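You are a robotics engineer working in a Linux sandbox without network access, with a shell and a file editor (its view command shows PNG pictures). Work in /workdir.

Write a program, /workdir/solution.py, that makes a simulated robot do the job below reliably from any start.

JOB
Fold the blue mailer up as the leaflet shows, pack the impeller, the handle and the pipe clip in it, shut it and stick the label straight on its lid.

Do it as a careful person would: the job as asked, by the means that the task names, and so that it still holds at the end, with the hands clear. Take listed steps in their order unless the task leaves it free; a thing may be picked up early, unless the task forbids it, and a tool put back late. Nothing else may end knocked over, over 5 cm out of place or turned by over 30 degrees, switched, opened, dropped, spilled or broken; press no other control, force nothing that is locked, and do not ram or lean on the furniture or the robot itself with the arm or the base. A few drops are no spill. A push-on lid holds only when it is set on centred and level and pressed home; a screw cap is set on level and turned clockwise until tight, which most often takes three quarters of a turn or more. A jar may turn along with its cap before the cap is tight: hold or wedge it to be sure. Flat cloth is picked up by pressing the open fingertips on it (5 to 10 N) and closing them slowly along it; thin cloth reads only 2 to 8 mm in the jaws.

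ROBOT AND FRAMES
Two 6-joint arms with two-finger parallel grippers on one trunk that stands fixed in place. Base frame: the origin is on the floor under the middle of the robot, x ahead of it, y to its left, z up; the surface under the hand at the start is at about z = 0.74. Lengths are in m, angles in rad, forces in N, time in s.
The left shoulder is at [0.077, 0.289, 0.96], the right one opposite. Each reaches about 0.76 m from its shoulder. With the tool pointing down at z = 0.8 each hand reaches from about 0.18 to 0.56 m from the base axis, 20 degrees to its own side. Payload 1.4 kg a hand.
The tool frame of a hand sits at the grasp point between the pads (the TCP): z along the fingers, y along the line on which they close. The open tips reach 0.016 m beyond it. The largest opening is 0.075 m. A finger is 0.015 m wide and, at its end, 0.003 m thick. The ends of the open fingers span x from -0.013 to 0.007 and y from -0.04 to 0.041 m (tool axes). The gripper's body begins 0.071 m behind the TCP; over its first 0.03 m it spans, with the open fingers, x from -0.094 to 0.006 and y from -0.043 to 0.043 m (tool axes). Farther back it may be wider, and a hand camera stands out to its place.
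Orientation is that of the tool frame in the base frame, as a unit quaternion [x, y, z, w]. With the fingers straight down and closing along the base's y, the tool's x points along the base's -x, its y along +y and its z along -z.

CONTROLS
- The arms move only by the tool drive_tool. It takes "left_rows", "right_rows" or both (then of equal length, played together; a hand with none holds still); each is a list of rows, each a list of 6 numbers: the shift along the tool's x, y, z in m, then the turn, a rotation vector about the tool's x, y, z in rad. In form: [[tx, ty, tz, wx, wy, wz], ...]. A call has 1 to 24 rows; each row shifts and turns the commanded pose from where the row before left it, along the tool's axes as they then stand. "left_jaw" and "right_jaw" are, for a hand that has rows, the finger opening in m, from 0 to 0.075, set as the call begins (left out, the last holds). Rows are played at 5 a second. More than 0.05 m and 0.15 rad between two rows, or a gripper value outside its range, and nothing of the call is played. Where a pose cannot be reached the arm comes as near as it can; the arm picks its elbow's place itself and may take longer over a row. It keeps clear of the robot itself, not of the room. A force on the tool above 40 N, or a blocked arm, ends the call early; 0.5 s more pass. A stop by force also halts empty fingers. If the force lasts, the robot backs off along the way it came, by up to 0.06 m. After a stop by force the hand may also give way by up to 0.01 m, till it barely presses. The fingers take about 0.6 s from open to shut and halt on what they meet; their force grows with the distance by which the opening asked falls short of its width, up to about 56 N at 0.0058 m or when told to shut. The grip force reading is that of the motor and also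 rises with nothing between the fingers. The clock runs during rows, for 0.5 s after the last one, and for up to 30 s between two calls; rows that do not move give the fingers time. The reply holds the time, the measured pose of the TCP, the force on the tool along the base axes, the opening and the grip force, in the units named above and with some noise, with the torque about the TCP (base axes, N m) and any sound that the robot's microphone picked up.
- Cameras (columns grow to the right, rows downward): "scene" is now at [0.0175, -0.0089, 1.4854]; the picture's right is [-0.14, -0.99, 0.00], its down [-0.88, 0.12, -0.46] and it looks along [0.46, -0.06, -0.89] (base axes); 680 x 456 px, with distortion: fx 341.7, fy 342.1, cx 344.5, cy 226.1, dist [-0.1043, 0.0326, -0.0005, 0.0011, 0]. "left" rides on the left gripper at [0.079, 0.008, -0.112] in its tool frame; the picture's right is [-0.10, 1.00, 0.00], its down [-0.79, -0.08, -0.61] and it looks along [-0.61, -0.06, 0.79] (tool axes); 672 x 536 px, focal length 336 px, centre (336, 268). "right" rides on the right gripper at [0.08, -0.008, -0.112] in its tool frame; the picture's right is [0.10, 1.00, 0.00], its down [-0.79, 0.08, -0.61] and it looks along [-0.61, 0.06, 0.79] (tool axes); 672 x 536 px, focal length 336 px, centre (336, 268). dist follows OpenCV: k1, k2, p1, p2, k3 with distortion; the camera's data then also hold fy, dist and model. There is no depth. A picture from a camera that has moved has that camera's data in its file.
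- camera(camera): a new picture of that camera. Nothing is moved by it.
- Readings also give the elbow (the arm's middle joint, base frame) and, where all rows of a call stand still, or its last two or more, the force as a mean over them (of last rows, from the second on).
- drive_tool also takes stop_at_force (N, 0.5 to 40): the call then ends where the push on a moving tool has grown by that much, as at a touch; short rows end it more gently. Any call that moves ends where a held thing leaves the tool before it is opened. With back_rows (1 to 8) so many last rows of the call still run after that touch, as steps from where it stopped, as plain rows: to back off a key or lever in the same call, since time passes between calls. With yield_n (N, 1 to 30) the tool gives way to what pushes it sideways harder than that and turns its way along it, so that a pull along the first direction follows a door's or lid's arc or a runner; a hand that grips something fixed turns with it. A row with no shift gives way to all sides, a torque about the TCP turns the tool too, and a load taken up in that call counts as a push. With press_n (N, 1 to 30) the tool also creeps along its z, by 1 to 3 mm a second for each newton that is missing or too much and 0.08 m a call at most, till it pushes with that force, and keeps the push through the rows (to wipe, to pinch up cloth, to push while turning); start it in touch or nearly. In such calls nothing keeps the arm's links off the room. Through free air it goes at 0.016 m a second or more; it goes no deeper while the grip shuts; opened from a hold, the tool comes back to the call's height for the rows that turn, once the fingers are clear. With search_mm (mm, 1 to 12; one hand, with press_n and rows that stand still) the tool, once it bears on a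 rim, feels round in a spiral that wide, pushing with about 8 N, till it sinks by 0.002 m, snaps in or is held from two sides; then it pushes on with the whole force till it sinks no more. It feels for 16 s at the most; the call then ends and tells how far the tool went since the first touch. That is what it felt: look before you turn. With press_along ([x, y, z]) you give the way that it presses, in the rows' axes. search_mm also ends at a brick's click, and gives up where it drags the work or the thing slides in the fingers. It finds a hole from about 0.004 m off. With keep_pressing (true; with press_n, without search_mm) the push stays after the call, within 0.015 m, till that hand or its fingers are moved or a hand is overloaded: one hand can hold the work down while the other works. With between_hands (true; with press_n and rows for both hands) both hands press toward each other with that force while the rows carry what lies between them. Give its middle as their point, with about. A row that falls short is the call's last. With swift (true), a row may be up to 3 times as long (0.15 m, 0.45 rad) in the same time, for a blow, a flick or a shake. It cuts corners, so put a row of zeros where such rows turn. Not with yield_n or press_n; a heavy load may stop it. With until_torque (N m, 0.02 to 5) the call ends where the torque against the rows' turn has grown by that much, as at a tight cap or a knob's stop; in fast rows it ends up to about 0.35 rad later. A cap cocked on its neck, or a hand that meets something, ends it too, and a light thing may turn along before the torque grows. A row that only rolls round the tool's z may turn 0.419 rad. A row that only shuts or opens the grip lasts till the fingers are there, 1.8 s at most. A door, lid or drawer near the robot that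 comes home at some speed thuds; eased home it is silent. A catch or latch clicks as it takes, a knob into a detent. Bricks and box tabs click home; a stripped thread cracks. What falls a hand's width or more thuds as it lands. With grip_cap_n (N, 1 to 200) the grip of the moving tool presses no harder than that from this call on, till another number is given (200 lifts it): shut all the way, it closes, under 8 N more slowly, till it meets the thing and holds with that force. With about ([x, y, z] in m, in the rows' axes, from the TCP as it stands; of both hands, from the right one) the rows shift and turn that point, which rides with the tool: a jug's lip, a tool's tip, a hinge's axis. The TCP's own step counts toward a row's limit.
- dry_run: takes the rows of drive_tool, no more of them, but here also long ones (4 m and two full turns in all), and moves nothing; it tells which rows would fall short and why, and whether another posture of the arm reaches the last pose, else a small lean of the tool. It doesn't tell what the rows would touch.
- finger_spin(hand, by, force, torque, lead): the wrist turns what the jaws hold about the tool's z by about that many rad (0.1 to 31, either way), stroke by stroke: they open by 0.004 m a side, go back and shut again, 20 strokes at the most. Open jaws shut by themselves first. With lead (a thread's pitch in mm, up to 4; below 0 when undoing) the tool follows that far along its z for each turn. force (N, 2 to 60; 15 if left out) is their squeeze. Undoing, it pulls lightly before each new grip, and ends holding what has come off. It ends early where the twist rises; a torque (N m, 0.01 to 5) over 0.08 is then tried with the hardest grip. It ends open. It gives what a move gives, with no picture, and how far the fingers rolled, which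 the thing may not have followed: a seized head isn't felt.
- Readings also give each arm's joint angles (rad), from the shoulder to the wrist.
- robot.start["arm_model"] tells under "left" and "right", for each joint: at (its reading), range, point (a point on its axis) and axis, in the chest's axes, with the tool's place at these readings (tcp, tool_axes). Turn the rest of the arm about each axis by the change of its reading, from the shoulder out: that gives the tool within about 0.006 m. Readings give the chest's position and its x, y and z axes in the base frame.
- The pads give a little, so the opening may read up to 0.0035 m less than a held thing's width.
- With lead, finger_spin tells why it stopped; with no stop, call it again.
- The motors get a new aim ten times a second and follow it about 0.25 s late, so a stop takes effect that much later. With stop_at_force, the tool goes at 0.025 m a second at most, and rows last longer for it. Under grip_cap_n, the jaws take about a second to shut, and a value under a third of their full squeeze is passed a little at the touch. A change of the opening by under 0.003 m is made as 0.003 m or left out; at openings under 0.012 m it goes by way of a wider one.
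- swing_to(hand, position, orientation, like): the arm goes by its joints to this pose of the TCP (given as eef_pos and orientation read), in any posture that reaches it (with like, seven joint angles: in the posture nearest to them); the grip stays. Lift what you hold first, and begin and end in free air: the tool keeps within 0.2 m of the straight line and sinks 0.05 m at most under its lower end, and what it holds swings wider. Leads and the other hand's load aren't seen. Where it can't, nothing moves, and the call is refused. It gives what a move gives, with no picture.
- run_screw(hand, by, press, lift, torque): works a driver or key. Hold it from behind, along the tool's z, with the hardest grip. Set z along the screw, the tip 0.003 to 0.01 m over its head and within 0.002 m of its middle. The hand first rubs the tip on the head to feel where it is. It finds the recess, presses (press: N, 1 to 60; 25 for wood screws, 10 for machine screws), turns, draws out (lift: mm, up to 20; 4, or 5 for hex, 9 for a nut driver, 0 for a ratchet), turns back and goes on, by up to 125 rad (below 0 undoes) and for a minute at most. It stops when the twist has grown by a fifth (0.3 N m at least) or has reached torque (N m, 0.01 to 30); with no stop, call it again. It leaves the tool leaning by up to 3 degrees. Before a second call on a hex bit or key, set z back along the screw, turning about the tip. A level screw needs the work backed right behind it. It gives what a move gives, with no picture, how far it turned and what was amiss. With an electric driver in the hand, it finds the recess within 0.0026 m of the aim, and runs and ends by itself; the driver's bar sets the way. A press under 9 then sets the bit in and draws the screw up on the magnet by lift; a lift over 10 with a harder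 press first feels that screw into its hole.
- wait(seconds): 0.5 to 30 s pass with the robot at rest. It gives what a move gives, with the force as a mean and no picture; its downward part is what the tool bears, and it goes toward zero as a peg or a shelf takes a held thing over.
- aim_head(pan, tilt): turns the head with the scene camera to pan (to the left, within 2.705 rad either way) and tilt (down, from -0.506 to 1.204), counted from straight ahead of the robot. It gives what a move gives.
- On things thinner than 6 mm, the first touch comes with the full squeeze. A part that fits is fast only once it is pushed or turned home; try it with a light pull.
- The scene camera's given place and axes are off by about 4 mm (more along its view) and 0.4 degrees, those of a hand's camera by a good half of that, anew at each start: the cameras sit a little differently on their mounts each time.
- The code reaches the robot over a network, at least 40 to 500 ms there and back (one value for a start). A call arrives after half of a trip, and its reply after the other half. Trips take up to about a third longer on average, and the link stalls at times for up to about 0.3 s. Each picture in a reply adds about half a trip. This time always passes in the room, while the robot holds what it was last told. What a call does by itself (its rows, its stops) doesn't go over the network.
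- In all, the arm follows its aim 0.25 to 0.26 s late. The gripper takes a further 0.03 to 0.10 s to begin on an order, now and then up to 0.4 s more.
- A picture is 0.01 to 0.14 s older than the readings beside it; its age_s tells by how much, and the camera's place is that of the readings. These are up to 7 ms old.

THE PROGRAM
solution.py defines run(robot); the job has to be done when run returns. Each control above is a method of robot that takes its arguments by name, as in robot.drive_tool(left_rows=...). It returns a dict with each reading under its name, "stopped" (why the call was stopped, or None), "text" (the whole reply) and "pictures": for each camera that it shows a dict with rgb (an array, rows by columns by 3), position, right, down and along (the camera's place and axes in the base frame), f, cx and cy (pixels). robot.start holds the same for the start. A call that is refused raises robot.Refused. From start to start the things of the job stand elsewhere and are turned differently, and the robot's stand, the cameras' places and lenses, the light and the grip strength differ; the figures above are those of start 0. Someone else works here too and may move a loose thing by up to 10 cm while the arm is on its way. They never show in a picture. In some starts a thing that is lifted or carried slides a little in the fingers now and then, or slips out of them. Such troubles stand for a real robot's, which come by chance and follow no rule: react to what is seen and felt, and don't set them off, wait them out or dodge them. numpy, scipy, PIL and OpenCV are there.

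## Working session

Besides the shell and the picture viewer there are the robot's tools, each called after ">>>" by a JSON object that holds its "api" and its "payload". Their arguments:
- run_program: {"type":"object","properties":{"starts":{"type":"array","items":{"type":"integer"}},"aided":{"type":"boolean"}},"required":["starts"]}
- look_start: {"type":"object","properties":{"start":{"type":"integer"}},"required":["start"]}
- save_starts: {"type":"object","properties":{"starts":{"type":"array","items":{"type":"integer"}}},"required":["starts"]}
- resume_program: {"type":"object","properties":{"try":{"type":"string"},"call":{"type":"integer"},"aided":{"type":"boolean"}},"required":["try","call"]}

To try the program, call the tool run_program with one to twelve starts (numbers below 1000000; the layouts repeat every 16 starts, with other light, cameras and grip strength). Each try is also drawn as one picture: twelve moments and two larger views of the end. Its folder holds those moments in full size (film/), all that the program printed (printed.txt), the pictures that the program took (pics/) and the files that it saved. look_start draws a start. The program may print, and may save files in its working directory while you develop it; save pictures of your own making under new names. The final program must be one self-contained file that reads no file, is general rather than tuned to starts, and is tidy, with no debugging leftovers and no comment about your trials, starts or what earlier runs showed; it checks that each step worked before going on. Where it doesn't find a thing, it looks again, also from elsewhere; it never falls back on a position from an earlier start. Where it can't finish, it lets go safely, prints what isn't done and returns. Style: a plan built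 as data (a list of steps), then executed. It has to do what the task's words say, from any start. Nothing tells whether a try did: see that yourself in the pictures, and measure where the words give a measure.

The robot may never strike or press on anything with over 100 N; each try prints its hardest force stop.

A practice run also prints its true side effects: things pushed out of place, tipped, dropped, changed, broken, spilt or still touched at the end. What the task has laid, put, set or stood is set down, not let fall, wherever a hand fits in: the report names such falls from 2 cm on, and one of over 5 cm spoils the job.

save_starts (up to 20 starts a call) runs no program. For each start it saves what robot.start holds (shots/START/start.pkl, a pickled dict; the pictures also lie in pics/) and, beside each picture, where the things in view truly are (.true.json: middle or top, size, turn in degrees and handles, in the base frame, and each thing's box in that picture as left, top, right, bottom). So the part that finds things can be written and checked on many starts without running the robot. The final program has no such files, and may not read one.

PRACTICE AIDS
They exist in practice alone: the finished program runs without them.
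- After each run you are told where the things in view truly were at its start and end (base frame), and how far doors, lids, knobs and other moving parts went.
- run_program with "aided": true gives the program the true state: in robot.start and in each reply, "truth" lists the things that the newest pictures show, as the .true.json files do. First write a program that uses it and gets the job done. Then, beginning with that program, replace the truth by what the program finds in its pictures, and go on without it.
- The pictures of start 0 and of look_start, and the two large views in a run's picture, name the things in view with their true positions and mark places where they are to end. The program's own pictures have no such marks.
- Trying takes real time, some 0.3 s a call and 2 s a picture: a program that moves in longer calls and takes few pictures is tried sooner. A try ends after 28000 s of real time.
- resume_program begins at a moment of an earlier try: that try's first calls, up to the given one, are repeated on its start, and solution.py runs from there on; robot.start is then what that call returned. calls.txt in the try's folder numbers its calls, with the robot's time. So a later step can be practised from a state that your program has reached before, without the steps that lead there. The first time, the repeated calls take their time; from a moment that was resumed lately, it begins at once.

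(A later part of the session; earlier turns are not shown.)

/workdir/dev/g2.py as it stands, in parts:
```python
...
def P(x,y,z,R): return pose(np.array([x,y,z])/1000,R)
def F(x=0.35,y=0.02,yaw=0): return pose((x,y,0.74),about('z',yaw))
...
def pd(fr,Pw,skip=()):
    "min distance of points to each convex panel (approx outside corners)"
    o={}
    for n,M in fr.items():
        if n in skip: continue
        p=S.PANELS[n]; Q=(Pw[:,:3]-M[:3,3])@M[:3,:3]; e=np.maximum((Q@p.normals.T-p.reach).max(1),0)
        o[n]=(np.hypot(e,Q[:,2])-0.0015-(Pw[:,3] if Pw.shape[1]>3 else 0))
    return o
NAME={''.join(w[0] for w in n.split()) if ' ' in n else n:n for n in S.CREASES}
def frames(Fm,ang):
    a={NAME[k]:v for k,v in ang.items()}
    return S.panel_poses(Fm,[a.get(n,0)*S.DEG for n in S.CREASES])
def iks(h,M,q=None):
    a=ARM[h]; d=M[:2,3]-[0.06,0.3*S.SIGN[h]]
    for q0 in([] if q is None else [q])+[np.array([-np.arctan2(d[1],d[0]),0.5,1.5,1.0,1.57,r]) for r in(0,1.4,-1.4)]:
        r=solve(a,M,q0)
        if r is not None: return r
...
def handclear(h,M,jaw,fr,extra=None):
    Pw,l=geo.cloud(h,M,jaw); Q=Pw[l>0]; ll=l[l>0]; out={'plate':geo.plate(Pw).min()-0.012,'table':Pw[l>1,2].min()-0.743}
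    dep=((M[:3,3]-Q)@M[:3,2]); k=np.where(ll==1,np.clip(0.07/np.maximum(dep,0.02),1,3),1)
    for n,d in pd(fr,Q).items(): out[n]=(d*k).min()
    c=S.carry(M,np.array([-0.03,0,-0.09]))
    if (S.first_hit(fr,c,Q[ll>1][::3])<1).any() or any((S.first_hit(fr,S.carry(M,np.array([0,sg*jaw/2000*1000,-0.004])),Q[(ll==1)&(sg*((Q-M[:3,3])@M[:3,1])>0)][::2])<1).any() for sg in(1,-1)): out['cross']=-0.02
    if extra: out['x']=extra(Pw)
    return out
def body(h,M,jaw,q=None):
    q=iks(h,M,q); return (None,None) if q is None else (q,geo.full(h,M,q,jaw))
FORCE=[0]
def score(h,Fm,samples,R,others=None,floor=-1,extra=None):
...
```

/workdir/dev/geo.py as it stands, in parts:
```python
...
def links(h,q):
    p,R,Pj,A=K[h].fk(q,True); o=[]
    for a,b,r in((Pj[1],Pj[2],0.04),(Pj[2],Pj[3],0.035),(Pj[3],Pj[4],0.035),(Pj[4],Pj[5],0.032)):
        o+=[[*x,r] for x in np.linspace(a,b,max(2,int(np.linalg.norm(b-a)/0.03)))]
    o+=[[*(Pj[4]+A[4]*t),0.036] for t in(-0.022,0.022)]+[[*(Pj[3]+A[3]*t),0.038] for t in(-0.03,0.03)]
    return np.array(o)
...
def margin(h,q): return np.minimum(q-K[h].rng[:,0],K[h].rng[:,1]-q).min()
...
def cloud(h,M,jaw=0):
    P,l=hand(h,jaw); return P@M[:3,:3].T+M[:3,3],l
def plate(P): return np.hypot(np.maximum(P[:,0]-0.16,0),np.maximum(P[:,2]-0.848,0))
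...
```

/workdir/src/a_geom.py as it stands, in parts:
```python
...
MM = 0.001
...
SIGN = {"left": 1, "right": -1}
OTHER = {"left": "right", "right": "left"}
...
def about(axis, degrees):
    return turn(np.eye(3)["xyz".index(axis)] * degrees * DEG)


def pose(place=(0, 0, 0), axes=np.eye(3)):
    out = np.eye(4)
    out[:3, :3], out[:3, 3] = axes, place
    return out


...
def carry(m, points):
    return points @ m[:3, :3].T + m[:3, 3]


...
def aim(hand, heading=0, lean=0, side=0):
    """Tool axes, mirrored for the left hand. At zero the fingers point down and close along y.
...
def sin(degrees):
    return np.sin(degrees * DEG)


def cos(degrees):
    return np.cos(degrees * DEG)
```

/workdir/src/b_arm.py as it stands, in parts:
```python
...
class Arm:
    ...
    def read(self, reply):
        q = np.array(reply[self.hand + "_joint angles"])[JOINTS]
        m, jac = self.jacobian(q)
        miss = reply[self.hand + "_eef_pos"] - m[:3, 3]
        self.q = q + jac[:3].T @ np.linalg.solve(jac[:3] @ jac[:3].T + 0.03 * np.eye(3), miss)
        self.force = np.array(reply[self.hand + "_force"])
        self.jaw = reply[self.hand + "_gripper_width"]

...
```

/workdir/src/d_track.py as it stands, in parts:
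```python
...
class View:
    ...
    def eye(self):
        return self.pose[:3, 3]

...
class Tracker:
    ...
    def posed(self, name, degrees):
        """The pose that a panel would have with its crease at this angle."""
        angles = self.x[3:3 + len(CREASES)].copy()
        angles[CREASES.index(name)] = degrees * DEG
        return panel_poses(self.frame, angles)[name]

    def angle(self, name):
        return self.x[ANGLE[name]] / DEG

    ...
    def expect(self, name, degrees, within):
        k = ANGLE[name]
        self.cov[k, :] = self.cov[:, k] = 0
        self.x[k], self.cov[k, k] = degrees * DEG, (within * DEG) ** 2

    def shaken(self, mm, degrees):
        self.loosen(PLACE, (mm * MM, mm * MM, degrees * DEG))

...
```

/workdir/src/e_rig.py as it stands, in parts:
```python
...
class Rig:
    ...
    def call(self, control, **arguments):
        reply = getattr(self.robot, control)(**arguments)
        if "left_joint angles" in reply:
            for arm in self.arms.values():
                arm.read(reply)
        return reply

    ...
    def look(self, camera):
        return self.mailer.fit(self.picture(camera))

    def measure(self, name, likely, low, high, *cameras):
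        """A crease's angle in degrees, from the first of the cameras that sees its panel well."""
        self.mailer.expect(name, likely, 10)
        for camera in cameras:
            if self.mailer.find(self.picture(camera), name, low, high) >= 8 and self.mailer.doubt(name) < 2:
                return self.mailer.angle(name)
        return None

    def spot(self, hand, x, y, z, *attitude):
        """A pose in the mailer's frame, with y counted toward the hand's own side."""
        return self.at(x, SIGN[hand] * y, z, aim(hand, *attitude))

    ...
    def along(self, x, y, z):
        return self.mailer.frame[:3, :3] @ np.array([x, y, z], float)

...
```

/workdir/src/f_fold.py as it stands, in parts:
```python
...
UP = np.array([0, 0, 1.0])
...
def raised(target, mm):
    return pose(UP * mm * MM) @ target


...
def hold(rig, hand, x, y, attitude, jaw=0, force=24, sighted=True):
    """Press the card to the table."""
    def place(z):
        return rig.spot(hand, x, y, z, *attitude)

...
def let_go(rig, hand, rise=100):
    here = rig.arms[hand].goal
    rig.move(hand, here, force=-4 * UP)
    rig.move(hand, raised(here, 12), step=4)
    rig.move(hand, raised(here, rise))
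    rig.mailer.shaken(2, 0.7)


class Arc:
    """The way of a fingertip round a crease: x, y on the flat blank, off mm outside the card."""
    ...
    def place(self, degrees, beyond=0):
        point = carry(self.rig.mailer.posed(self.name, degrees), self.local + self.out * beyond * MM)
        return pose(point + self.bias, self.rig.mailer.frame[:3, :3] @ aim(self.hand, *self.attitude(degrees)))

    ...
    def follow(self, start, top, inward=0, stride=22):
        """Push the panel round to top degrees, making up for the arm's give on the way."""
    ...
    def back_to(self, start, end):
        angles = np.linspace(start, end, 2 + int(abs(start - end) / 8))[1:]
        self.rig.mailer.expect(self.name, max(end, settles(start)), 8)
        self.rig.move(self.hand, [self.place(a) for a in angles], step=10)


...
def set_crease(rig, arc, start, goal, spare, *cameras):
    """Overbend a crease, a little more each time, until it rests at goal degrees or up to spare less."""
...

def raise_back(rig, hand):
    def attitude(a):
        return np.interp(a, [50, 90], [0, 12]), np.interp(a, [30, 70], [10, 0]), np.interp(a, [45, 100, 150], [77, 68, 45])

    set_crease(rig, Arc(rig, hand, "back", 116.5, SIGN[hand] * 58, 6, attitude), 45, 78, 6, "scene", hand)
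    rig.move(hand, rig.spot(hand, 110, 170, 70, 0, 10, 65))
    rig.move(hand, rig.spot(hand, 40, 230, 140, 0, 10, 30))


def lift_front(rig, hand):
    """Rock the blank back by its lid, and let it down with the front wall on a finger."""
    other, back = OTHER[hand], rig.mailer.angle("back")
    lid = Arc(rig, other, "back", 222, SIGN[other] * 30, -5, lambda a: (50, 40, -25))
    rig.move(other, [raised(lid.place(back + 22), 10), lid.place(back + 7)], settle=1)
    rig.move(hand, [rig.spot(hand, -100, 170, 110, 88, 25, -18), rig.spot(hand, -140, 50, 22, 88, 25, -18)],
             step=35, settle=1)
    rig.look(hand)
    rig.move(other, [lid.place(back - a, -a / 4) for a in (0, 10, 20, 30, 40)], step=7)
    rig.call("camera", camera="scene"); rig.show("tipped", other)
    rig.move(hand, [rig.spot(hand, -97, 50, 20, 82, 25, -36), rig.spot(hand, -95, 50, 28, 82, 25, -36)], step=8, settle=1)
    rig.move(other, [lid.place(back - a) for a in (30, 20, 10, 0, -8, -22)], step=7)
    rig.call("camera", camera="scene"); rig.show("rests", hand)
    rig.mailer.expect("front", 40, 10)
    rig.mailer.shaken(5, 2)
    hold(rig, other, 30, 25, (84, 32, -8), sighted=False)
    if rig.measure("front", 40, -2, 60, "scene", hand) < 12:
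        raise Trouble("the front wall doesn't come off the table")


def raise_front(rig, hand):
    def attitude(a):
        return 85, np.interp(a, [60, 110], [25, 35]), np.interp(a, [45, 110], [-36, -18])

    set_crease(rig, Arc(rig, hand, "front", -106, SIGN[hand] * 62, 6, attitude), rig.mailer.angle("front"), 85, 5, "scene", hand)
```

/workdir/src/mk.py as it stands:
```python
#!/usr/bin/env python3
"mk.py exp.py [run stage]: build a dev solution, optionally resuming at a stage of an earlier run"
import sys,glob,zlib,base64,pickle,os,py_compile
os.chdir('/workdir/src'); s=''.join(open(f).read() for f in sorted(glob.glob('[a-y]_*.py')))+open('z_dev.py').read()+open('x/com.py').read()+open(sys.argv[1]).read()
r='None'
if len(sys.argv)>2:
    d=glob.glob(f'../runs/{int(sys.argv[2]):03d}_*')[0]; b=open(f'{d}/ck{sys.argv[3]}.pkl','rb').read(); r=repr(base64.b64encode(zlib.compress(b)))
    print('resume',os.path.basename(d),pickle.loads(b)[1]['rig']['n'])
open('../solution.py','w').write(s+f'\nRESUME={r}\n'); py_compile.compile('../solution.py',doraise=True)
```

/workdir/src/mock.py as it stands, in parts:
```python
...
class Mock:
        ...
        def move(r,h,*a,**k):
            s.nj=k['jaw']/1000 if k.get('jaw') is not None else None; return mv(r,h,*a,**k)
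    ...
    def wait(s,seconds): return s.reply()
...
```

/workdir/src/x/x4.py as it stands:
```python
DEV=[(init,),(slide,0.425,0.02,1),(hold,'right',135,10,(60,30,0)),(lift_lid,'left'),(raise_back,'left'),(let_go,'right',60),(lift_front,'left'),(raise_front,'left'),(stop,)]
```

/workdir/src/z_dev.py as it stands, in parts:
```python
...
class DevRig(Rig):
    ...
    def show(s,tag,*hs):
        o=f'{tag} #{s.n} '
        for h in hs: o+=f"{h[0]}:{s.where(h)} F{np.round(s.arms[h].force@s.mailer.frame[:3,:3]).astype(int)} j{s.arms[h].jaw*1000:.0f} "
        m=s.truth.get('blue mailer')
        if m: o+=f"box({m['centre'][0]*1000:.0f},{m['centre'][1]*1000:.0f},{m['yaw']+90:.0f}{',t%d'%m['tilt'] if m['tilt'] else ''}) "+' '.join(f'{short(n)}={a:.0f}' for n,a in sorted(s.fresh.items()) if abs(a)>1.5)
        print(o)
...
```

```bash
cd /workdir/dev; cat > p1.py <<'E'
from g2 import *
def pin(a,y,L,r=48,h='left'):
    R=about('y',a-90)@aim(h,90,L,0); return (-56.5-r*cos(a),y,1.5+r*sin(a)),R
for Fm,t in((F(0.40,0.02,0),'0.40,0'),(F(0.40,0.02,-10),'0.40,-10'),(F(0.42,0.05,10),'0.42,10')):
  print(t)
  for y,L in((60,20),(60,40),(70,50),(115,40),(120,55)):
    o=[]
    for a in(40,54,70,90,120,135,150):
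        p,R=pin(a,y,L); M=Fm@P(*p,R); fr=frames(Fm,dict(front=a,back=66,lw=22)); fr2={k:v for k,v in fr.items() if k not in('front','left front ear')}
        w=score('left',Fm,[(p,{},3,fr2)],R); o.append(f'{a}:{w[0]*1e3:.0f} {w[1][:9]}')
    print('  ',y,L,' | '.join(o))
E
python3 p1.py
```

```text
0.40,0
   60 20 40:-8 lplate | 54:34 plate | 70:61 joint | 90:67 lplate | 120:-14 Ltuck | 135:-1000 ik | 150:-1000 ik
   60 40 40:-1000 ik | 54:15 joint | 70:39 joint | 90:67 lplate | 120:-11 Lleft win | 135:-22 Lleft win | 150:-1000 ik
   70 50 40:-1000 ik | 54:9 joint | 70:31 joint | 90:49 table | 120:-4 Lleft win | 135:-20 cross | 150:-1000 ik
   115 40 40:-1000 ik | 54:3 joint | 70:31 joint | 90:67 lplate | 120:16 Lleft win | 135:-1000 ik | 150:-1000 ik
   120 55 40:-1000 ik | 54:4 joint | 70:28 table | 90:35 table | 120:15 table | 135:3 left wing | 150:-1000 ik
0.40,-10
   60 20 40:4 lplate | 54:30 joint | 70:60 joint | 90:67 lplate | 120:-18 Ltuck | 135:-1000 ik | 150:-1000 ik
   60 40 40:-1000 ik | 54:19 joint | 70:48 joint | 90:67 lplate | 120:-17 Lleft win | 135:-1000 ik | 150:-1000 ik
   70 50 40:-1000 ik | 54:19 joint | 70:41 table | 90:49 table | 120:6 Lleft win | 135:-1000 ik | 150:-1000 ik
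   115 40 40:-1000 ik | 54:17 joint | 70:48 joint | 90:54 joint | 120:12 joint | 135:-1000 ik | 150:-1000 ik
   120 55 40:12 joint | 54:20 table | 70:28 table | 90:32 joint | 120:11 joint | 135:-1000 ik | 150:-1000 ik
0.42,10
   60 20 40:1 plate | 54:42 joint | 70:62 joint | 90:67 lplate | 120:-12 Ltuck | 135:-1000 ik | 150:-1000 ik
   60 40 40:-1000 ik | 54:16 joint | 70:36 joint | 90:67 lplate | 120:-6 Lleft win | 135:-23 Lleft win | 150:-1000 ik
   70 50 40:-1000 ik | 54:6 joint | 70:25 joint | 90:49 table | 120:-7 Lleft win | 135:-20 cross | 150:-1000 ik
   115 40 40:-1000 ik | 54:-1000 ik | 70:24 joint | 90:63 joint | 120:11 Lleft win | 135:-20 cross | 150:-1000 ik
   120 55 40:-1000 ik | 54:-1000 ik | 70:16 joint | 90:35 table | 120:15 table | 135:3 left wing | 150:-1000 ik
```

```bash
cd /workdir
ls runs/038_start11/*.pkl | head -30 | xargs -n1 basename | tr '\n' ' '; head -30 runs/038_start11/printed.txt | cut -c1-200
```

```text
ck2.pkl ck3.pkl ck4.pkl ck5.pkl ck6.pkl ck7.pkl look024.pkl look031.pkl look052.pkl look057.pkl look062.pkl look071.pkl look072.pkl look085.pkl look110.pkl look117.pkl look125.pkl look136.pkl look137.pkl look140.pkl look152.pkl look169.pkl look170.pkl == 2 hold right 135 10 (60, 30, 0) @21 t=42.7
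  look24 right 181/190 d [-3.4  8.9  2.1]
hold #28 r:[129.8 -14.4  -0.7] F[-2 -1 22] j0 box(387,24,-3) 
== 3 lift_lid left @28 t=56.7
  look31 left 98/110 d [-1.  -7.7 -2.4]
edge #36 l:[190.1 132.2   3.2] F[-9  9  3] j0 box(387,24,-3) 
   arc 12 now 3 b-0 #38 l:[190.5 131.6   8. ] F[ 1  8 -2] j0 box(387,24,-3) lw=2
   arc 15 now 9 b-1 #40 l:[190.5 130.9  14. ] F[ 1  7 -2] j0 box(387,24,-3) lw=8
   arc 21 now 23 b-0 #42 l:[190.4 127.3  27.1] F[9 5 0] j0 box(387,24,-3) lw=22
   arc 33 now 29 b-1 #44 l:[189.1 124.2  33. ] F[-5  8  1] j0 box(387,24,-3) lw=29
   arc 36 now 32 b-1 #46 l:[189.1 122.7  35.4] F[-5  8  1] j0 box(387,24,-3) lw=32
   arc 37 now 85 b-21 #48 l:[177.7  77.1  41.5] F[-7  2  0] j0 box(387,24,-3) lw=12
  arc 37 now 85 b-21 shift[ 9.1  6.3 -2. ] #48 l:[177.7  77.1  41.5] F[-7  2  0] j0 box(387,24,-3) lw=12
  measure left wing likely 43 -> 12.6+-0.6 true 12.4 est(385,26,-3) #52 box(387,24,-3) lw=12
hold #61 r:[-37.8 -13.7  -2.2] F[-4 -1 26] j0 box(387,24,-3) lw=12
root #66 l:[185.3  81.    8.3] F[ 3  3 -2] j0 box(388,23,-4) lw=46
up #68 l:[139.   75.9  98.5] F[ 6 -1 -5] j0 box(389,22,-5) back=48 lw=26 lid=7
  measure back likely 20 -> 22.1+-1.3 true 21.4 est(387,23,-5) #71 box(389,22,-5) back=21 lw=22
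== 4 raise_back left @74 t=141.9
   arc 67 now 62 b9 #76 l:[94.7 62.2 58.8] F[6 2 2] j0 box(389,22,-5) back=59 lw=22 lid=-4
   arc 84 now 92 b-4 #78 l:[59.7 55.7 58.2] F[-2 -1  2] j0 box(389,22,-5) back=88 lw=22
   arc 114 now 129 b0 #80 l:[22.9 58.3 51.7] F[7 1 0] j0 box(389,22,-5) back=127 lw=22
   arc 134 now 135 b-2 #82 l:[19.4 58.6 47. ] F[7 1 1] j0 box(389,22,-5) back=131 lw=22 lid=-5
  arc 134 now 135 b-2 shift[ 9.6 -2.8  4.7] #82 l:[19.4 58.6 47. ] F[7 1 1] j0 box(389,22,-5) back=131 lw=22 lid=-5
  measure back likely 77 -> 73.4+-0.7 true 73.7 est(387,23,-5) #85 box(389,22,-5) back=74 lw=22
   arc 75 now 83 b-1 #87 l:[69.2 54.3 59.4] F[-7 -3  2] j0 box(389,22,-5) back=79 lw=22
   arc 105 now 116 b-5 #89 l:[37.1 61.7 53. ] F[ 8  3 -1] j0 box(389,22,-5) back=114 lw=22
   arc 132 now 134 b-3 #91 l:[21.4 60.6 46.8] F[7 2 0] j0 box(389,22,-5) back=130 lw=22 lid=-3
   arc 139 now 136 b-3 #93 l:[19.9 60.4 45. ] F[8 0 2] j0 box(389,22,-5) back=132 lw=22 lid=-6
   arc 141 now 137 b-4 #95 l:[18.9 60.1 43.9] F[9 2 2] j0 box(389,22,-5) back=133 lw=22 lid=-8
```

```bash
cd /workdir/src; python3 - <<'E'
s=open('f_fold.py').read()
s=s[:s.index('def raise_back')]
s+='''def raise_back(rig, hand):
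    """Push the back wall upright and beyond, holding the blank outside the way of the lid."""
    def attitude(a):
        return np.interp(a, [50, 90], [0, 12]), np.interp(a, [30, 70], [10, 0]), np.interp(a, [45, 100, 150], [77, 68, 45])

    other, arc = OTHER[hand], Arc(rig, hand, "back", 170, SIGN[hand] * 52, 6, attitude)
    reached = arc.follow(40, 88, stride=30)
    arc.back_to(reached, 30)
    let_go(rig, other, 50)
    hold(rig, other, 10, 145, (0, 10, 25))
    set_crease(rig, arc, 40, 89, 4, "scene", hand)
    rig.move(hand, rig.spot(hand, 120, 180, 120, 0, 10, 65))
    rig.move(hand, rig.spot(hand, 20, 210, 190, 0, 10, 30))
    let_go(rig, other, 110)


def grip_place(hand, y, radius, lean):
    """The fingertips' pose on the flat front wall, for a grip from its free edge."""
    return pose(np.array([-56.5 - radius, SIGN[hand] * y, 0]) * MM, about("y", -90) @ aim(hand, 90, lean))


def swing_front(rig, hand, grip, start, end, press=3):
    """Turn the gripped front wall about its crease, the table bearing the base."""
    angles = np.linspace(start, end, 2 + int(abs(end - start) / 8))[1:]
    rig.move(hand, [rig.mailer.posed("front", a) @ grip for a in angles], force=-press * UP, step=10)
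    rig.mailer.expect("front", end, 3)


def raise_front(rig, hand):
    """Rock the blank back by its lid, take the front wall out of the air and fold it on the table."""
    other, back = OTHER[hand], rig.mailer.angle("back")
    lid = Arc(rig, other, "back", 222, SIGN[other] * 10, -5, lambda a: (35, 45, -20))
    grip = grip_place(hand, 35, 36, 20)
    fork = pose(rig.along(-4, 0, 19) * MM) @ rig.mailer.posed("front", 50) @ grip
    rig.move(other, [raised(lid.place(back + 24), 10), lid.place(back + 7)], settle=1)
    rig.move(hand, [pose(rig.along(-30, 0, 80) * MM) @ fork, pose(rig.along(-36, 0, 12) * MM) @ fork], jaw=56, settle=1)
    rig.look(hand)
    rig.move(other, [lid.place(back - a, -a / 4) for a in (0, 10, 20, 30, 40)], step=7)
    rig.call("camera", camera=hand); rig.show("tipped", other)
    rig.move(hand, fork, step=8, settle=1)
    rig.call("camera", camera=hand); rig.show("fork", hand)
    rig.move(hand, fork, jaw=18)
    rig.move(other, [lid.place(back - a) for a in (30, 15, 0, -12)], step=12)
    rig.move(hand, fork, jaw=0, rest=4)
    rig.call("camera", camera=hand); rig.show("shut", hand)
    rig.move(other, rig.spot(other, 40, 210, 200, 0, 10, 30))
    rig.move(hand, rig.mailer.posed("front", 50) @ grip, force=-3 * UP, step=5)
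    rig.call("camera", camera=hand); rig.show("down", hand)
    swing_front(rig, hand, grip, 50, 115)
    rig.wait(5)
    rig.call("camera", camera="scene"); rig.show("over", hand)
    swing_front(rig, hand, grip, 115, 66, 1)
    rig.move(hand, rig.arms[hand].goal, jaw=30, rest=3)
    rig.mailer.shaken(10, 4)
    rig.mailer.expect("back", back - 10, 6)
    rig.measure("front", 64, 40, 90, "scene", hand)
'''
open('f_fold.py','w').write(s)
E
echo "DEV=[(init,),(slide,0.425,0.02,1),(hold,'right',135,10,(60,30,0)),(lift_lid,'left'),(raise_back,'left'),(raise_front,'right'),(stop,)]" > x/x4.py
./mk.py x/x4.py 38 4; python3 mock.py 11
```

```text
resume 038_start11 74
== 4 raise_back left @74 l:left wing -4@74-106(136,52,82) l:cross -20@74-106(112,57,50) l:lid -3@76-106(47,52,115) l:Lleft wing -10@106-106(-36,52,68)
== 5 raise_front right @114 r:carm 1@115-115(-75,-70,123) r:arm 5@115-115(-88,-58,125) r:cplate 4@115-115(-120,-35,60) r:plate 5@115-115(-120,-35,60) l:tuck -4@117-122(83,10,163) l:cross -20@117-122(71,10,165) l:lid -3@117-122(94,10,159) l:Ltuck -22@117-122(159,10,119) l:left wing 0@117-122(159,10,119) r:Ltuck -35@128-131(-41,-35,34) r:Llid -10@128-131(-41,-35,34) r:Lright wing 1@128-128(-41,-35,34) r:cross -20@131-131(-43,-35,35) r:front -2@131-131(-48,-35,36)
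== 6 stop @134
```

```bash
cd /workdir/src; python3 - <<'E'
s=open('f_fold.py').read()
s=s.replace("grip_place(hand, 35, 36, 20)","grip_place(hand, 45, 36, 32)").replace("50, 115)","50, 100)").replace("115, 66, 1)","100, 58, 1)").replace('"front", 64, 40, 90','"front", 55, 35, 80')
s=s.replace("rig.along(-30, 0, 80)","rig.along(-32, -SIGN[other] * 20, 50)").replace("rig.along(-36, 0, 12)","rig.along(-32, 0, 12)")
open('f_fold.py','w').write(s)
E
./mk.py x/x4.py 38 4; python3 mock.py 11
```

```text
resume 038_start11 74
== 4 raise_back left @74 l:left wing -4@74-106(136,52,82) l:cross -20@74-106(112,57,50) l:lid -3@76-106(47,52,115) l:Lleft wing -10@106-106(-36,52,68)
== 5 raise_front right @114 r:plate 7@115-115(-116,-45,60) l:tuck -4@117-122(83,10,163) l:cross -20@117-122(71,10,165) l:lid -3@117-122(94,10,159) l:Ltuck -22@117-122(159,10,119) l:left wing 0@117-122(159,10,119) r:cross -20@131-131(-52,-45,37) r:front -4@131-131(-57,-45,37)
== 6 stop @134
```

>>> {"api": "resume_program", "payload": {"try": "038_start11", "call": 74, "aided": true}}

```text
start 11: the program ran to its end; ended at 236 s after 46 calls; force stops 0; side effects: none; picture: runs/044_start11/film.png
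truly, at the start (base frame, m): blue mailer middle [0.256, 0.042, 0.741], turned -98.0 degrees; impeller middle [0.341, 0.363, 0.748], turned -130.0 degrees; blue mailer inside top [0.26, 0.042, 0.743], turned -98.0 degrees; handle middle [0.527, 0.298, 0.748], turned 97.0 degrees; pipe clip middle [0.423, 0.427, 0.748], turned 170.0 degrees; label middle [0.232, -0.3, 0.815], turned -119.0 degrees; label feeder middle [0.264, -0.319, 0.777], turned -119.0 degrees; blue mailer right lid wing middle [0.419, -0.084, 0.741], turned to 0.0 degrees (shut 90.0, open 0.0); blue mailer right inner wall middle [0.228, -0.152, 0.741], turned to 0.0 degrees (shut 90.0, open 0.0); blue mailer right back ear middle [0.329, -0.079, 0.741], turned to 0.0 degrees (shut 90.0, open 0.0); blue mailer right wall top middle [0.234, -0.116, 0.741], turned to 0.0 degrees (shut 90.0, open 0.0); blue mailer right outer wall middle [0.239, -0.079, 0.741], turned to -0.0 degrees (shut 90.0, open 0.0); blue mailer lid middle [0.434, 0.017, 0.741], turned to -0.0 degrees (shut 90.0, open 0.0); blue mailer tuck flap middle [0.518, 0.006, 0.741], turned to -0.0 degrees (shut 90.0, open 0.0); blue mailer back wall middle [0.346, 0.03, 0.741], turned to -0.0 degrees (shut 90.0, open 0.0); blue mailer left inner wall middle [0.283, 0.237, 0.741], turned to 0.0 degrees (shut 90.0, open 0.0)
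truly, at the end (base frame, m): blue mailer middle [0.39, 0.021, 0.741], turned -96.0 degrees; impeller middle [0.341, 0.363, 0.748], turned -130.0 degrees; blue mailer inside top [0.394, 0.021, 0.743], turned -96.0 degrees; handle middle [0.527, 0.298, 0.748], turned 97.0 degrees; pipe clip middle [0.423, 0.427, 0.748], turned 170.0 degrees; label middle [0.232, -0.3, 0.815], turned -119.0 degrees; blue mailer tuck flap middle [0.454, 0.015, 0.949], turned to -0.6 degrees (shut 90.0, open 0.0); blue mailer lid middle [0.453, 0.015, 0.864], turned to 4.7 degrees (shut 90.0, open 0.0); blue mailer right front ear middle [0.291, -0.08, 0.742], turned to 1.4 degrees (shut 90.0, open 0.0); blue mailer left lid wing middle [0.454, 0.116, 0.864], turned to 21.7 degrees (shut 90.0, open 0.0); blue mailer front wall middle [0.301, 0.03, 0.742], turned to 0.0 degrees (shut 90.0, open 0.0); blue mailer right lid wing middle [0.443, -0.087, 0.864], turned to 0.1 degrees (shut 90.0, open 0.0); blue mailer back wall middle [0.45, 0.015, 0.776], turned to 85.0 degrees (shut 90.0, open 0.0); blue mailer right outer wall middle [0.378, -0.101, 0.741], turned to -0.0 degrees (shut 90.0, open 0.0); blue mailer right wall top middle [0.374, -0.138, 0.742], turned to 0.5 degrees (shut 90.0, open 0.0); blue mailer left back ear middle [0.463, 0.124, 0.774], turned to -5.4 degrees (shut 90.0, open 0.0)
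truly, parts that move: blue mailer right lid wing turns from 90 (shut) to 0 (open) degrees: 0 at the start, 0 to 0.1 on the way, 0.1 at the end; blue mailer right inner wall turns from 90 (shut) to 0 (open) degrees: 0 at the start, 0 to 0 on the way, -0 at the end; blue mailer right back ear turns from 90 (shut) to 0 (open) degrees: 0 at the start, -16.9 to 0.1 on the way, -5.4 at the end; blue mailer right wall top turns from 90 (shut) to 0 (open) degrees: 0 at the start, 0 to 0.5 on the way, 0.5 at the end; blue mailer right outer wall turns from 90 (shut) to 0 (open) degrees: -0 at the start, -0 to 0.9 on the way, -0 at the end; blue mailer lid turns from 90 (shut) to 0 (open) degrees: -0 at the start, -0 to 15.3 on the way, 4.7 at the end; blue mailer tuck flap turns from 90 (shut) to 0 (open) degrees: -0 at the start, -0.6 to 0.2 on the way, -0.6 at the end; blue mailer back wall turns from 90 (shut) to 0 (open) degrees: -0 at the start, -0.1 to 143.1 on the way, 85 at the end
== 4 raise_back left @74 t=141.9
   arc 69 now 66 b-5 #76 l:[106.1  58.4  98.3] F[-5  0  2] j0 box(390,21,-6) back=64 lw=22 lid=4
   arc 79 now 80 b-1 #78 l:[ 81.1  51.  111.3] F[ 3  0 -3] j0 box(390,21,-6) back=77 lw=22 lid=4
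   arc 85 now 85 b2 #80 l:[ 71.7  49.6 116.2] F[ 7  2 -2] j0 box(390,21,-6) back=82 lw=22 lid=4
   arc 88 now 89 b4 #82 l:[ 65.5  50.1 118.3] F[ 8  3 -2] j0 box(390,21,-6) back=86 lw=22 lid=4
  arc 88 now 89 b4 shift[ 0.4 -0.8  1.2] #82 l:[ 65.5  50.1 118.3] F[ 8  3 -2] j0 box(390,21,-6) back=86 lw=22 lid=4
  look88 right 126/144 d [3.9 2.3 3.7]
hold #92 r:[   5.4 -151.9   -1.3] F[ 0 -1 25] j0 box(390,21,-6) back=42 lw=22
   arc 62 now 62 b1 #94 l:[114.7  54.  100.2] F[-6 -3  2] j0 box(390,21,-6,t1) back=62 lw=22
   arc 84 now 84 b-6 #96 l:[ 73.5  51.4 107.9] F[ 8  2 -3] j0 box(390,21,-6) back=82 lw=22 lid=2
   arc 106 now 106 b2 #98 l:[ 30.8  51.9 113.8] F[ 6  2 -1] j0 box(390,21,-6) back=104 lw=22 lid=4
   arc 128 now 128 b2 #100 l:[-9.  51.4 96.4] F[ 6  1 -2] j0 box(390,21,-6) back=126 lw=22 lid=4
   arc 142 now 139 b-1 #102 l:[-25.2  51.7  79.6] F[5 1 0] j0 box(390,21,-6) back=136 lbe=-2 lw=22 lid=6 rbe=-2
   arc 146 now 144 b-1 #104 l:[-30.4  51.7  73.1] F[7 1 1] j0 box(390,21,-6) back=139 lbe=-6 lw=22 lid=9 rbe=-6
   arc 149 now 146 b-1 #106 l:[-33.7  50.3  68.4] F[6 1 1] j0 box(390,21,-6) back=141 lbe=-9 lw=22 lid=11 rbe=-9
   arc 151 now 151 b-2 #108 l:[-38.1  50.7  61.1] F[2 0 5] j0 box(390,21,-6) back=143 lbe=-14 lw=22 lid=15 rbe=-14
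  arc 151 now 151 b-2 shift[-8.4  2.7 -5.1] #108 l:[-38.1  50.7  61.1] F[2 0 5] j0 box(390,21,-6) back=143 lbe=-14 lw=22 lid=15 rbe=-14
  measure back likely 87 -> 88.4+-0.6 true 85.0 est(387,21,-6) #112 box(390,21,-6) back=85 lbe=-5 lw=22 lid=5 rbe=-5
== 5 raise_front right @117 t=225.3
  !! 120 stopped in row 22 (right hand): the arm was blocked (arm near the robot's body); the commanded pose is now the measured one ['stops so far: 1', "stopped in row 22 (right hand): the arm was blocked (arm near the robot's body); the commanded pose is now the measured one"]
EXC Trouble("the move was cut short: stopped in row 22 (right hand): the arm was blocked (arm near the robot's body); the commanded pose is now the measured one") [('raise_front', 843), ('move', 623), ('play', 606)]
```

```bash
cd /workdir/dev; cat > p1.py <<'E'
from g2 import *
for x,yaw in((0.387,-6),(0.41,0),(0.425,0)):
  Fm=F(x,0.02,yaw)
  for a in(50,58,65):
    o=[]
    for L in(0,15,32):
        M=Fm@P(-56.5-36*cos(a)-36,-40,36*sin(a)+31,about('y',a-90)@aim('right',90,L,0)); q=iks('right',M)
        if q is None: o.append('ik'); continue
        Pw,l=geo.cloud('right',M,0.056); d=geo.plate(Pw); Lk=geo.links('right',q); e=geo.plate(Lk[:,:3])-Lk[:,3]
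        o.append(f'L{L}: hand {d.min()*1e3:.0f}(part{l[d.argmin()]}) link {e.min()*1e3:.0f}(#{e.argmin()}/{len(e)}) m{geo.margin("right",q):.2f}')
    print(x,a,' | '.join(o))
E
python3 p1.py
```

```text
0.387 50 L0: hand 9(part2) link 34(#19/24) m0.85 | L15: hand 8(part2) link 37(#19/24) m0.76 | L32: hand 6(part2) link 33(#19/24) m0.43
0.387 58 L0: hand 28(part2) link 56(#19/24) m0.99 | L15: hand 25(part2) link 58(#19/24) m0.81 | L32: hand 24(part2) link 53(#19/24) m0.49
0.387 65 L0: hand 42(part1) link 72(#0/24) m0.94 | L15: hand 42(part1) link 72(#0/24) m0.86 | L32: hand 38(part2) link 71(#19/24) m0.55
0.41 50 L0: hand 35(part2) link 43(#19/24) m0.89 | L15: hand 28(part2) link 45(#19/24) m0.66 | L32: hand 28(part2) link 43(#19/24) m0.38
0.41 58 L0: hand 51(part2) link 67(#19/24) m1.03 | L15: hand 49(part1) link 69(#19/24) m0.74 | L32: hand 44(part1) link 68(#19/24) m0.46
0.41 65 L0: hand 67(part2) link 72(#0/24) m1.05 | L15: hand 62(part1) link 72(#0/24) m0.82 | L32: hand 61(part1) link 72(#0/24) m0.55
0.425 50 L0: hand 50(part2) link 52(#19/24) m0.90 | L15: hand 41(part2) link 53(#19/24) m0.67 | L32: hand 40(part2) link 52(#19/24) m0.41
0.425 58 L0: hand 65(part2) link 72(#0/24) m1.04 | L15: hand 62(part2) link 72(#0/24) m0.76 | L32: hand 58(part1) link 72(#0/24) m0.50
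0.425 65 L0: hand 81(part2) link 72(#0/24) m1.05 | L15: hand 77(part1) link 72(#0/24) m0.85 | L32: hand 74(part1) link 72(#0/24) m0.59
```

```bash
cd /workdir/src; python3 - <<'E'
s=open('f_fold.py').read()
s=s.replace('fork = pose(rig.along(-4, 0, 19) * MM) @ rig.mailer.posed("front", 50) @ grip','fork = pose(rig.along(-12, 0, 15) * MM) @ rig.mailer.posed("front", 58) @ grip')
s=s.replace('rig.mailer.posed("front", 50) @ grip, force','rig.mailer.posed("front", 58) @ grip, force').replace("grip, 50, 100","grip, 58, 102").replace("100, 58, 1)","102, 60, 1)")
open('f_fold.py','w').write(s)
E
./mk.py x/x4.py 44 5; python3 mock.py 11
```

```text
resume 044_start11 117
== 5 raise_front right @117 l:tuck -3@120-125(78,10,164) l:cross -20@120-125(68,10,165) l:lid -2@120-125(90,10,160) l:Ltuck -17@120-125(156,10,121) l:left wing -1@120-125(156,10,121) r:Ltuck -8@131-131(-49,-45,37) r:cross -20@134-134(-51,-45,37) r:front -4@134-134(-56,-45,37)
== 6 stop @137
```

>>> {"api": "resume_program", "payload": {"try": "044_start11", "call": 117, "aided": true}}

```text
start 11: the program ran to its end; ended at 281 s after 23 calls; force stops 0; side effects: none; picture: runs/045_start11/film.png
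truly, at the start (base frame, m): blue mailer middle [0.256, 0.042, 0.741], turned -98.0 degrees; impeller middle [0.341, 0.363, 0.748], turned -130.0 degrees; blue mailer inside top [0.26, 0.042, 0.743], turned -98.0 degrees; handle middle [0.527, 0.298, 0.748], turned 97.0 degrees; pipe clip middle [0.423, 0.427, 0.748], turned 170.0 degrees; label middle [0.232, -0.3, 0.815], turned -119.0 degrees; label feeder middle [0.264, -0.319, 0.777], turned -119.0 degrees; blue mailer right lid wing middle [0.419, -0.084, 0.741], turned to 0.0 degrees (shut 90.0, open 0.0); blue mailer right inner wall middle [0.228, -0.152, 0.741], turned to 0.0 degrees (shut 90.0, open 0.0); blue mailer right back ear middle [0.329, -0.079, 0.741], turned to 0.0 degrees (shut 90.0, open 0.0); blue mailer right wall top middle [0.234, -0.116, 0.741], turned to 0.0 degrees (shut 90.0, open 0.0); blue mailer right outer wall middle [0.239, -0.079, 0.741], turned to -0.0 degrees (shut 90.0, open 0.0); blue mailer lid middle [0.434, 0.017, 0.741], turned to -0.0 degrees (shut 90.0, open 0.0); blue mailer tuck flap middle [0.518, 0.006, 0.741], turned to -0.0 degrees (shut 90.0, open 0.0); blue mailer back wall middle [0.346, 0.03, 0.741], turned to -0.0 degrees (shut 90.0, open 0.0); blue mailer left inner wall middle [0.283, 0.237, 0.741], turned to 0.0 degrees (shut 90.0, open 0.0)
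truly, at the end (base frame, m): blue mailer middle [0.394, 0.021, 0.741], turned -96.0 degrees; impeller middle [0.341, 0.363, 0.748], turned -130.0 degrees; blue mailer inside top [0.398, 0.021, 0.743], turned -96.0 degrees; handle middle [0.527, 0.298, 0.748], turned 97.0 degrees; pipe clip middle [0.423, 0.427, 0.748], turned 170.0 degrees; label middle [0.232, -0.3, 0.815], turned -119.0 degrees; blue mailer front wall middle [0.319, 0.029, 0.77], turned to 56.4 degrees (shut 90.0, open 0.0); blue mailer right front ear middle [0.308, -0.08, 0.769], turned to 1.3 degrees (shut 90.0, open 0.0); blue mailer right outer wall middle [0.381, -0.101, 0.742], turned to 0.4 degrees (shut 90.0, open 0.0); blue mailer right wall top middle [0.377, -0.138, 0.742], turned to 0.5 degrees (shut 90.0, open 0.0); blue mailer left lid wing middle [0.498, 0.111, 0.859], turned to 21.7 degrees (shut 90.0, open 0.0); blue mailer back wall middle [0.463, 0.014, 0.773], turned to 66.8 degrees (shut 90.0, open 0.0); blue mailer left front ear middle [0.331, 0.139, 0.769], turned to 0.0 degrees (shut 90.0, open 0.0); blue mailer right back ear middle [0.453, -0.096, 0.771], turned to -5.4 degrees (shut 90.0, open 0.0); blue mailer right inner wall middle [0.373, -0.174, 0.743], turned to -0.0 degrees (shut 90.0, open 0.0); blue mailer left outer wall middle [0.407, 0.143, 0.742], turned to 0.0 degrees (shut 90.0, open 0.0)
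truly, parts that move: blue mailer right lid wing turns from 90 (shut) to 0 (open) degrees: 0 at the start, 0 to 0.1 on the way, 0.1 at the end; blue mailer right inner wall turns from 90 (shut) to 0 (open) degrees: 0 at the start, 0 to 0 on the way, -0 at the end; blue mailer right back ear turns from 90 (shut) to 0 (open) degrees: 0 at the start, -16.9 to 0.1 on the way, -5.4 at the end; blue mailer right wall top turns from 90 (shut) to 0 (open) degrees: 0 at the start, 0 to 0.5 on the way, 0.5 at the end; blue mailer right outer wall turns from 90 (shut) to 0 (open) degrees: -0 at the start, -0 to 0.9 on the way, 0.4 at the end; blue mailer lid turns from 90 (shut) to 0 (open) degrees: -0 at the start, -0 to 15.3 on the way, 2.7 at the end; blue mailer tuck flap turns from 90 (shut) to 0 (open) degrees: -0 at the start, -0.6 to -0 on the way, -0.6 at the end; blue mailer back wall turns from 90 (shut) to 0 (open) degrees: -0 at the start, -0 to 143.8 on the way, 66.8 at the end
== 5 raise_front right @117 t=225.3
  look122 right 154/192 d [ 2.1 -4.4 -3.2]
tipped #124 l:[151.2   8.8 115.6] F[-5  3  0] j0 box(396,20,-6,t22) back=69 lbe=-5 lw=22 lid=4 rbe=-5
fork #127 r:[-85.6 -42.   47.8] F[-1  0  3] j56 box(396,20,-6,t22) back=69 lbe=-5 lw=22 lid=4 rbe=-5
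shut #131 r:[-76.9 -38.5  55.4] F[-1  1  2] j3 box(392,20,-8,t11) back=66 front=43 lbe=-5 lw=22 lid=3 rbe=-5
down #134 r:[-76.9 -39.8  34. ] F[-3 -2  6] j3 box(392,20,-8) back=66 front=56 lbe=-5 lw=22 lid=3 rbe=-5
over #137 r:[-40.7 -41.7  39.4] F[-3 -2  4] j3 box(400,20,-8) back=66 front=99 lw=22 rbe=-5
  measure front likely 55 -> 56.8+-0.6 true 56.4 est(391,21,-6) #140 box(394,21,-6) back=67 front=56 lw=22 rbe=-5
== 6 stop @140 t=281.0
```

```bash
cd /workdir/dev; cat > dp.py <<'E'
from g2 import *
from scipy.spatial.transform import Rotation as Ro
from multiprocessing import Pool
def on(name,ang,x,y,off):
    return tuple(S.carry(frames(np.eye(4),ang)[NAME[name]],np.array([x,y,-off])/1000)*1000)
_J={}
def _w(k):
    h,pre,G,extra=_J['a']; out=[]
    for o in G:
        w=(1,'')
        for Fm,ss,ob in pre[k]:
            w=min(w,score(h,Fm,ss,aim(h,*o),ob,-0.006,extra))
            if w[0]<-0.006: break
        out.append(w)
    return out
def dp(h,Fms,ways,others=None,H=range(-45,121,15),L=range(-20,71,10),Sd=range(-60,81,12),cap=0.014,turn=0.004,extra=None,tag='',n=1):
    "ways: list of lists of samples"
    Fms=Fms if isinstance(Fms,list) else [Fms]; G=list(itertools.product(H,L,Sd))
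    obs=[[body(S.OTHER[h],Fm@M,j/1000)[1] for M,j in others] if others else None for Fm in Fms]
    pre=[[(Fm,[(*s,frames(Fm,s[1])) for s in w],ob) for Fm,ob in zip(Fms,obs)] for w in ways]
    _J['a']=(h,pre,G,extra)
    with Pool(2) as p: W=p.map(_w,range(len(ways)),1)
    Q=Ro.from_matrix([aim(h,*o) for o in G]).as_quat(); D=2*np.arccos(np.clip(np.abs(Q@Q.T),0,1))
    C=[np.array([((cap-min(w[0],cap))/cap)**2*cap if w[0]>-0.006 else 1 for w in ws]) for ws in W]
    for _ in range(n):
        acc=C[0]; bk=[]
        for c in C[1:]:
            T=acc[:,None]+turn*(D+2*D**2); bk.append(T.argmin(0)); acc=T.min(0)+c
        i=[acc.argmin()]
        for b in bk[::-1]: i.append(b[i[-1]])
        i=i[::-1]; print(tag,' | '.join(f'{G[j]} {W[k][j][0]*1e3:.0f} {W[k][j][1]}' for k,j in enumerate(i)),flush=True)
        for k,j in enumerate(i): C[k]=C[k]+0.01*(D[j]<0.6)
E
cat > p2.py <<'E'
from dp import *
Fm=F(0.405,0.02,0); hold=[(P(-56.5,-30,38,aim('right',90,35,0)),3)]
ways=[[(on('lbe',A,56.5+z,85+40,5),A,0) for A,z in[(dict(front=90,back=bk,lw=22,lbe=b),34) for bk in(68,84)]] for b in(-10,30,65,100,125,150)]
dp('left',Fm,ways,hold,tag='back ear',n=2)
ways=[[(on('lfe',A,-56.5-z,85+40,5),A,0) for A,z in[(dict(front=90,back=bk,lw=22,lfe=b),38) for bk in(84,)]] for b in(-10,30,65,100,125,150)]
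dp('left',Fm,ways,hold,tag='front ear')
E
time python3 p2.py
```

```text
back ear (60, 50, -48) 12 left front ear | (75, 50, 24) 6 left wing | (75, 60, 0) 6 left wing | (60, 50, -12) 12 left front ear | (60, 50, -12) 10 front | (60, 50, -12) 15 front
back ear (45, 50, -48) 12 left wing | (45, 50, 48) 14 table | (15, 50, 36) 14 left wing | (0, 50, 24) 17 left front ear | (0, 50, 12) 20 left front ear | (0, 50, 12) 16 arm
front ear (75, 50, -12) 28 joint | (90, 50, 0) 31 left front ear | (90, 50, 0) 27 left wing | (90, 50, 0) 20 left wing | (90, 50, 0) 18 left front ear | (90, 50, 12) 11 Lleft wing
real	0m54.169s
user	1m26.939s
sys	0m2.395s
```

```bash
cd /workdir/dev; sed -i 's#np.array(\[0,sg\*jaw/2000\*1000,-0.004\])#np.array([0,sg*jaw/2,0.0])#' g2.py
python3 - <<'E'
s=open('g2.py').read()
s=s.replace("    c=S.carry(M,np.array([-0.03,0,-0.09]))","    if TIPS[0]: Z=Pw[l==0]; Z=Z[(M[:3,3]-Z)@M[:3,2]>0.007]; out['tip']=min(d.min() for d in pd(fr,Z).values())*6+0.006\n    c=S.carry(M,np.array([-0.03,0,-0.09]))").replace("FORCE=[0]","FORCE=[0]; TIPS=[0]")
open('g2.py','w').write(s)
E
cat > p2.py <<'E'
from dp import *
TIPS[0]=1
Fm=F(0.405,0.02,0); hold=[(P(-56.5,-30,38,aim('right',90,35,0)),3)]
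ways=[[(on('lbe',A,56.5+z,85+41,9),A,0) for A,z in[(dict(front=90,back=bk,lw=22,lbe=b),34) for bk in(68,84)]] for b in(-5,30,65,100,125,150)]
dp('left',Fm,ways,hold,tag='back ear',n=3)
E
time python3 p2.py
```

```text
back ear (-15, -20, 48) 3 tip | (-15, -10, 60) 23 tip | (-15, 0, 72) 20 table | (-30, -10, 72) 16 table | (-30, -10, 72) 15 table | (-45, -20, 72) 8 table
back ear (90, 50, 24) 4 left wing | (60, 50, 36) 16 left wing | (30, 50, 36) 10 left wing | (15, 50, 24) 13 left wing | (0, 50, 24) 14 left front ear | (0, 50, 24) 13 left wing
back ear (90, 50, 24) 4 left wing | (90, 60, 12) 1 table | (60, 60, 0) 8 tip | (60, 50, -12) 13 left front ear | (60, 50, -12) 11 left front ear | (60, 50, -12) 12 front
real	0m40.356s
user	1m2.986s
sys	0m2.435s
```

```bash
cd /workdir/src; cat >> f_fold.py <<'E'


def hold_front(rig, hand, y=25, lean=35):
    """Take the front wall by its faces and hold it upright on the table."""
    grip, start = grip_place(hand, y, 38, lean), max(58, rig.mailer.angle("front"))

    def place(back):
        return rig.mailer.posed("front", start) @ grip @ pose((0, 0, -back * MM))

    rig.move(hand, place(55), jaw=40, settle=1)
    rig.look(hand)
    rig.move(hand, place(0), step=10, settle=1)
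    rig.move(hand, place(0), jaw=0, rest=4)
    swing_front(rig, hand, grip, start, 90, 4)
    rig.mailer.shaken(4, 2)
    rig.mailer.expect("front", 90, 3)
    rig.look(hand)
    rig.look("scene")
    rig.show("held", hand)


def fold_ear(rig, hand, wall):
    """Swing an ear into the box and on, until it rests along the side."""
    def attitude(b):
        if wall == "front":
            return np.interp(b, [0, 30], [75, 90]), 50, np.interp(b, [0, 30, 125, 150], [-12, 0, 0, 8])
        return np.interp(b, [0, 30, 65, 125], [90, 60, 30, 0]), 50, np.interp(b, [0, 30, 65, 100], [24, 36, 36, 24])

    s = SIGN[hand]
    arc = Arc(rig, hand, f"{hand} {wall} ear", -94 if wall == "front" else 91, s * 124, 6, attitude)
    rig.move(hand, [raised(arc.place(-22, 40), 60), arc.place(-22, 40)], jaw=0, settle=1)
    rig.look(hand)
    rig.move(hand, arc.place(-22), step=10, settle=1)
    set_crease(rig, arc, -10, 87, 7, hand, "scene")
    rig.move(hand, [arc.place(55, 30), raised(arc.place(55, 45), 50)])
E
echo "DEV=[(init,),(slide,0.425,0.02,1),(hold,'right',135,10,(60,30,0)),(lift_lid,'left'),(raise_back,'left'),(raise_front,'right'),(hold_front,'right'),(fold_ear,'left','back'),(fold_ear,'left','front'),(stop,)]" > x/x4.py
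./mk.py x/x4.py 45 6; python3 mock.py 11
```

```text
resume 045_start11 140
== 6 hold_front right @140 r:front -3@143-144(-71,-25,37) r:cross -20@143-144(-77,-25,34)
== 7 fold_ear left back @147
EXC Trouble("the left hand can't reach [0.5 0.2 0.8]") [('fold_ear', 894), ('move', 30), ('move', 623), ('commands', 20), ('commands', 160)]
```

```bash
cd /workdir/dev; cat > p2.py <<'E'
from dp import *
TIPS[0]=1
Fm=[F(0.395,0.02,-6),F(0.415,0.05,3)]; hold=[(P(-56.5,-25,38,aim('right',90,35,0)),3)]
ways=[[(on('lbe',A,56.5+z,85+r,o),A,0) for A,z in[(dict(front=90,back=bk,lw=22,lbe=b),34) for bk in(67,82)]] for b,r,o in((-5,70,14),(-5,41,12),(30,41,9),(65,41,9),(100,41,9),(125,41,9),(150,41,9))]
dp('left',Fm,ways,hold,tag='back ear',n=3,H=range(-30,106,15),L=range(-30,61,10),Sd=range(-24,81,12))
E
time python3 p2.py
```

```text
back ear (0, 0, 60) 26 table | (0, 0, 72) 8 table | (0, 10, 72) 18 table | (-15, 0, 72) 21 table | (-30, -10, 72) 17 table | (-30, -10, 72) 16 table | (-30, -10, 72) 8 left wing
back ear (60, 40, 36) 27 table | (60, 50, 48) 4 table | (60, 50, 48) 14 table | (45, 50, 48) 16 left wing | (15, 50, 36) 15 left wing | (0, 50, 24) 15 left front ear | (0, 50, 24) 16 left front ear
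back ear (-30, -20, 24) 24 joint | (-30, -20, 36) 1 tip | (-30, -20, 36) 18 left wing | (15, 50, 24) 13 tip | (30, 50, 0) 16 tip | (30, 50, 0) 20 front | (30, 50, 0) 17 left wing
real	0m43.246s
user	1m13.409s
sys	0m4.110s
```

```bash
cd /workdir/src; python3 - <<'E'
s=open('f_fold.py').read()
s=s.replace("return np.interp(b, [0, 30, 65, 125], [90, 60, 30, 0]), 50, np.interp(b, [0, 30, 65, 100], [24, 36, 36, 24])","return np.interp(b, [30, 100], [0, -28]), np.interp(b, [0, 30, 100], [-4, 6, -6]), np.interp(b, [0, 30], [64, 70])")
open('f_fold.py','w').write(s)
E
./mk.py x/x4.py 45 6; python3 mock.py 11
```

```text
resume 045_start11 140
== 6 hold_front right @140 r:front -3@143-144(-71,-25,37) r:cross -20@143-144(-77,-25,34)
== 7 fold_ear left back @147
EXC Trouble("the left hand can't reach [0.5 0.2 0.8]") [('fold_ear', 894), ('move', 30), ('move', 623), ('commands', 20), ('commands', 160)]
```

```bash
cd /workdir/dev; cat > p2.py <<'E'
from dp import *
Fm=F(0.394,0.021,-6)
for z in(30,90):
  for o in((0,-4,64),(0,4,64),(0,10,64),(10,0,64),(0,10,50),(0,0,50)):
    r=[]
    for X in(70,85,100,115):
        q=iks('left',Fm@P(X,160,z,aim('left',*o))); r.append('ik' if q is None else f'{geo.margin("left",q):.2f}')
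    print(z,o,r, '' if q is None else q.round(2))
print(ARM['left'].limits.round(2))
E
python3 p2.py
```

```text
30 (0, -4, 64) ['ik', 'ik', 'ik', 'ik'] 
30 (0, 4, 64) ['0.43', '0.43', '0.38', '0.26'] [-0.1  1.5  0.6  1.3  0.5 -0.2]
30 (0, 10, 64) ['0.41', '0.41', '0.41', '0.41'] [-0.1  1.2  1.   0.8  0.5 -0. ]
30 (10, 0, 64) ['ik', 'ik', 'ik', 'ik'] 
30 (0, 10, 50) ['0.66', '0.66', '0.66', '0.66'] [-0.   1.1  1.1  0.8  0.7  0. ]
30 (0, 0, 50) ['0.50', '0.42', '0.33', '0.16'] [-0.   1.5  0.4  1.4  0.7 -0.2]
90 (0, -4, 64) ['ik', 'ik', 'ik', 'ik'] 
90 (0, 4, 64) ['0.40', '0.34', '0.27', '0.16'] [-0.1  1.4  0.6  1.4  0.5 -0.2]
90 (0, 10, 64) ['0.41', '0.41', '0.41', '0.41'] [-0.1  1.1  1.1  0.9  0.5 -0. ]
90 (10, 0, 64) ['ik', 'ik', 'ik', 'ik'] 
90 (0, 10, 50) ['0.66', '0.66', '0.66', '0.64'] [-0.   1.   1.1  0.9  0.7  0. ]
90 (0, 0, 50) ['0.35', '0.28', '0.18', 'ik'] 
[[-2.6  3. ]
 [-1.5  2.1]
 [ 0.   3. ]
 [-1.5  1.5]
 [ 0.   3.1]
 [-2.1  2.1]]
```

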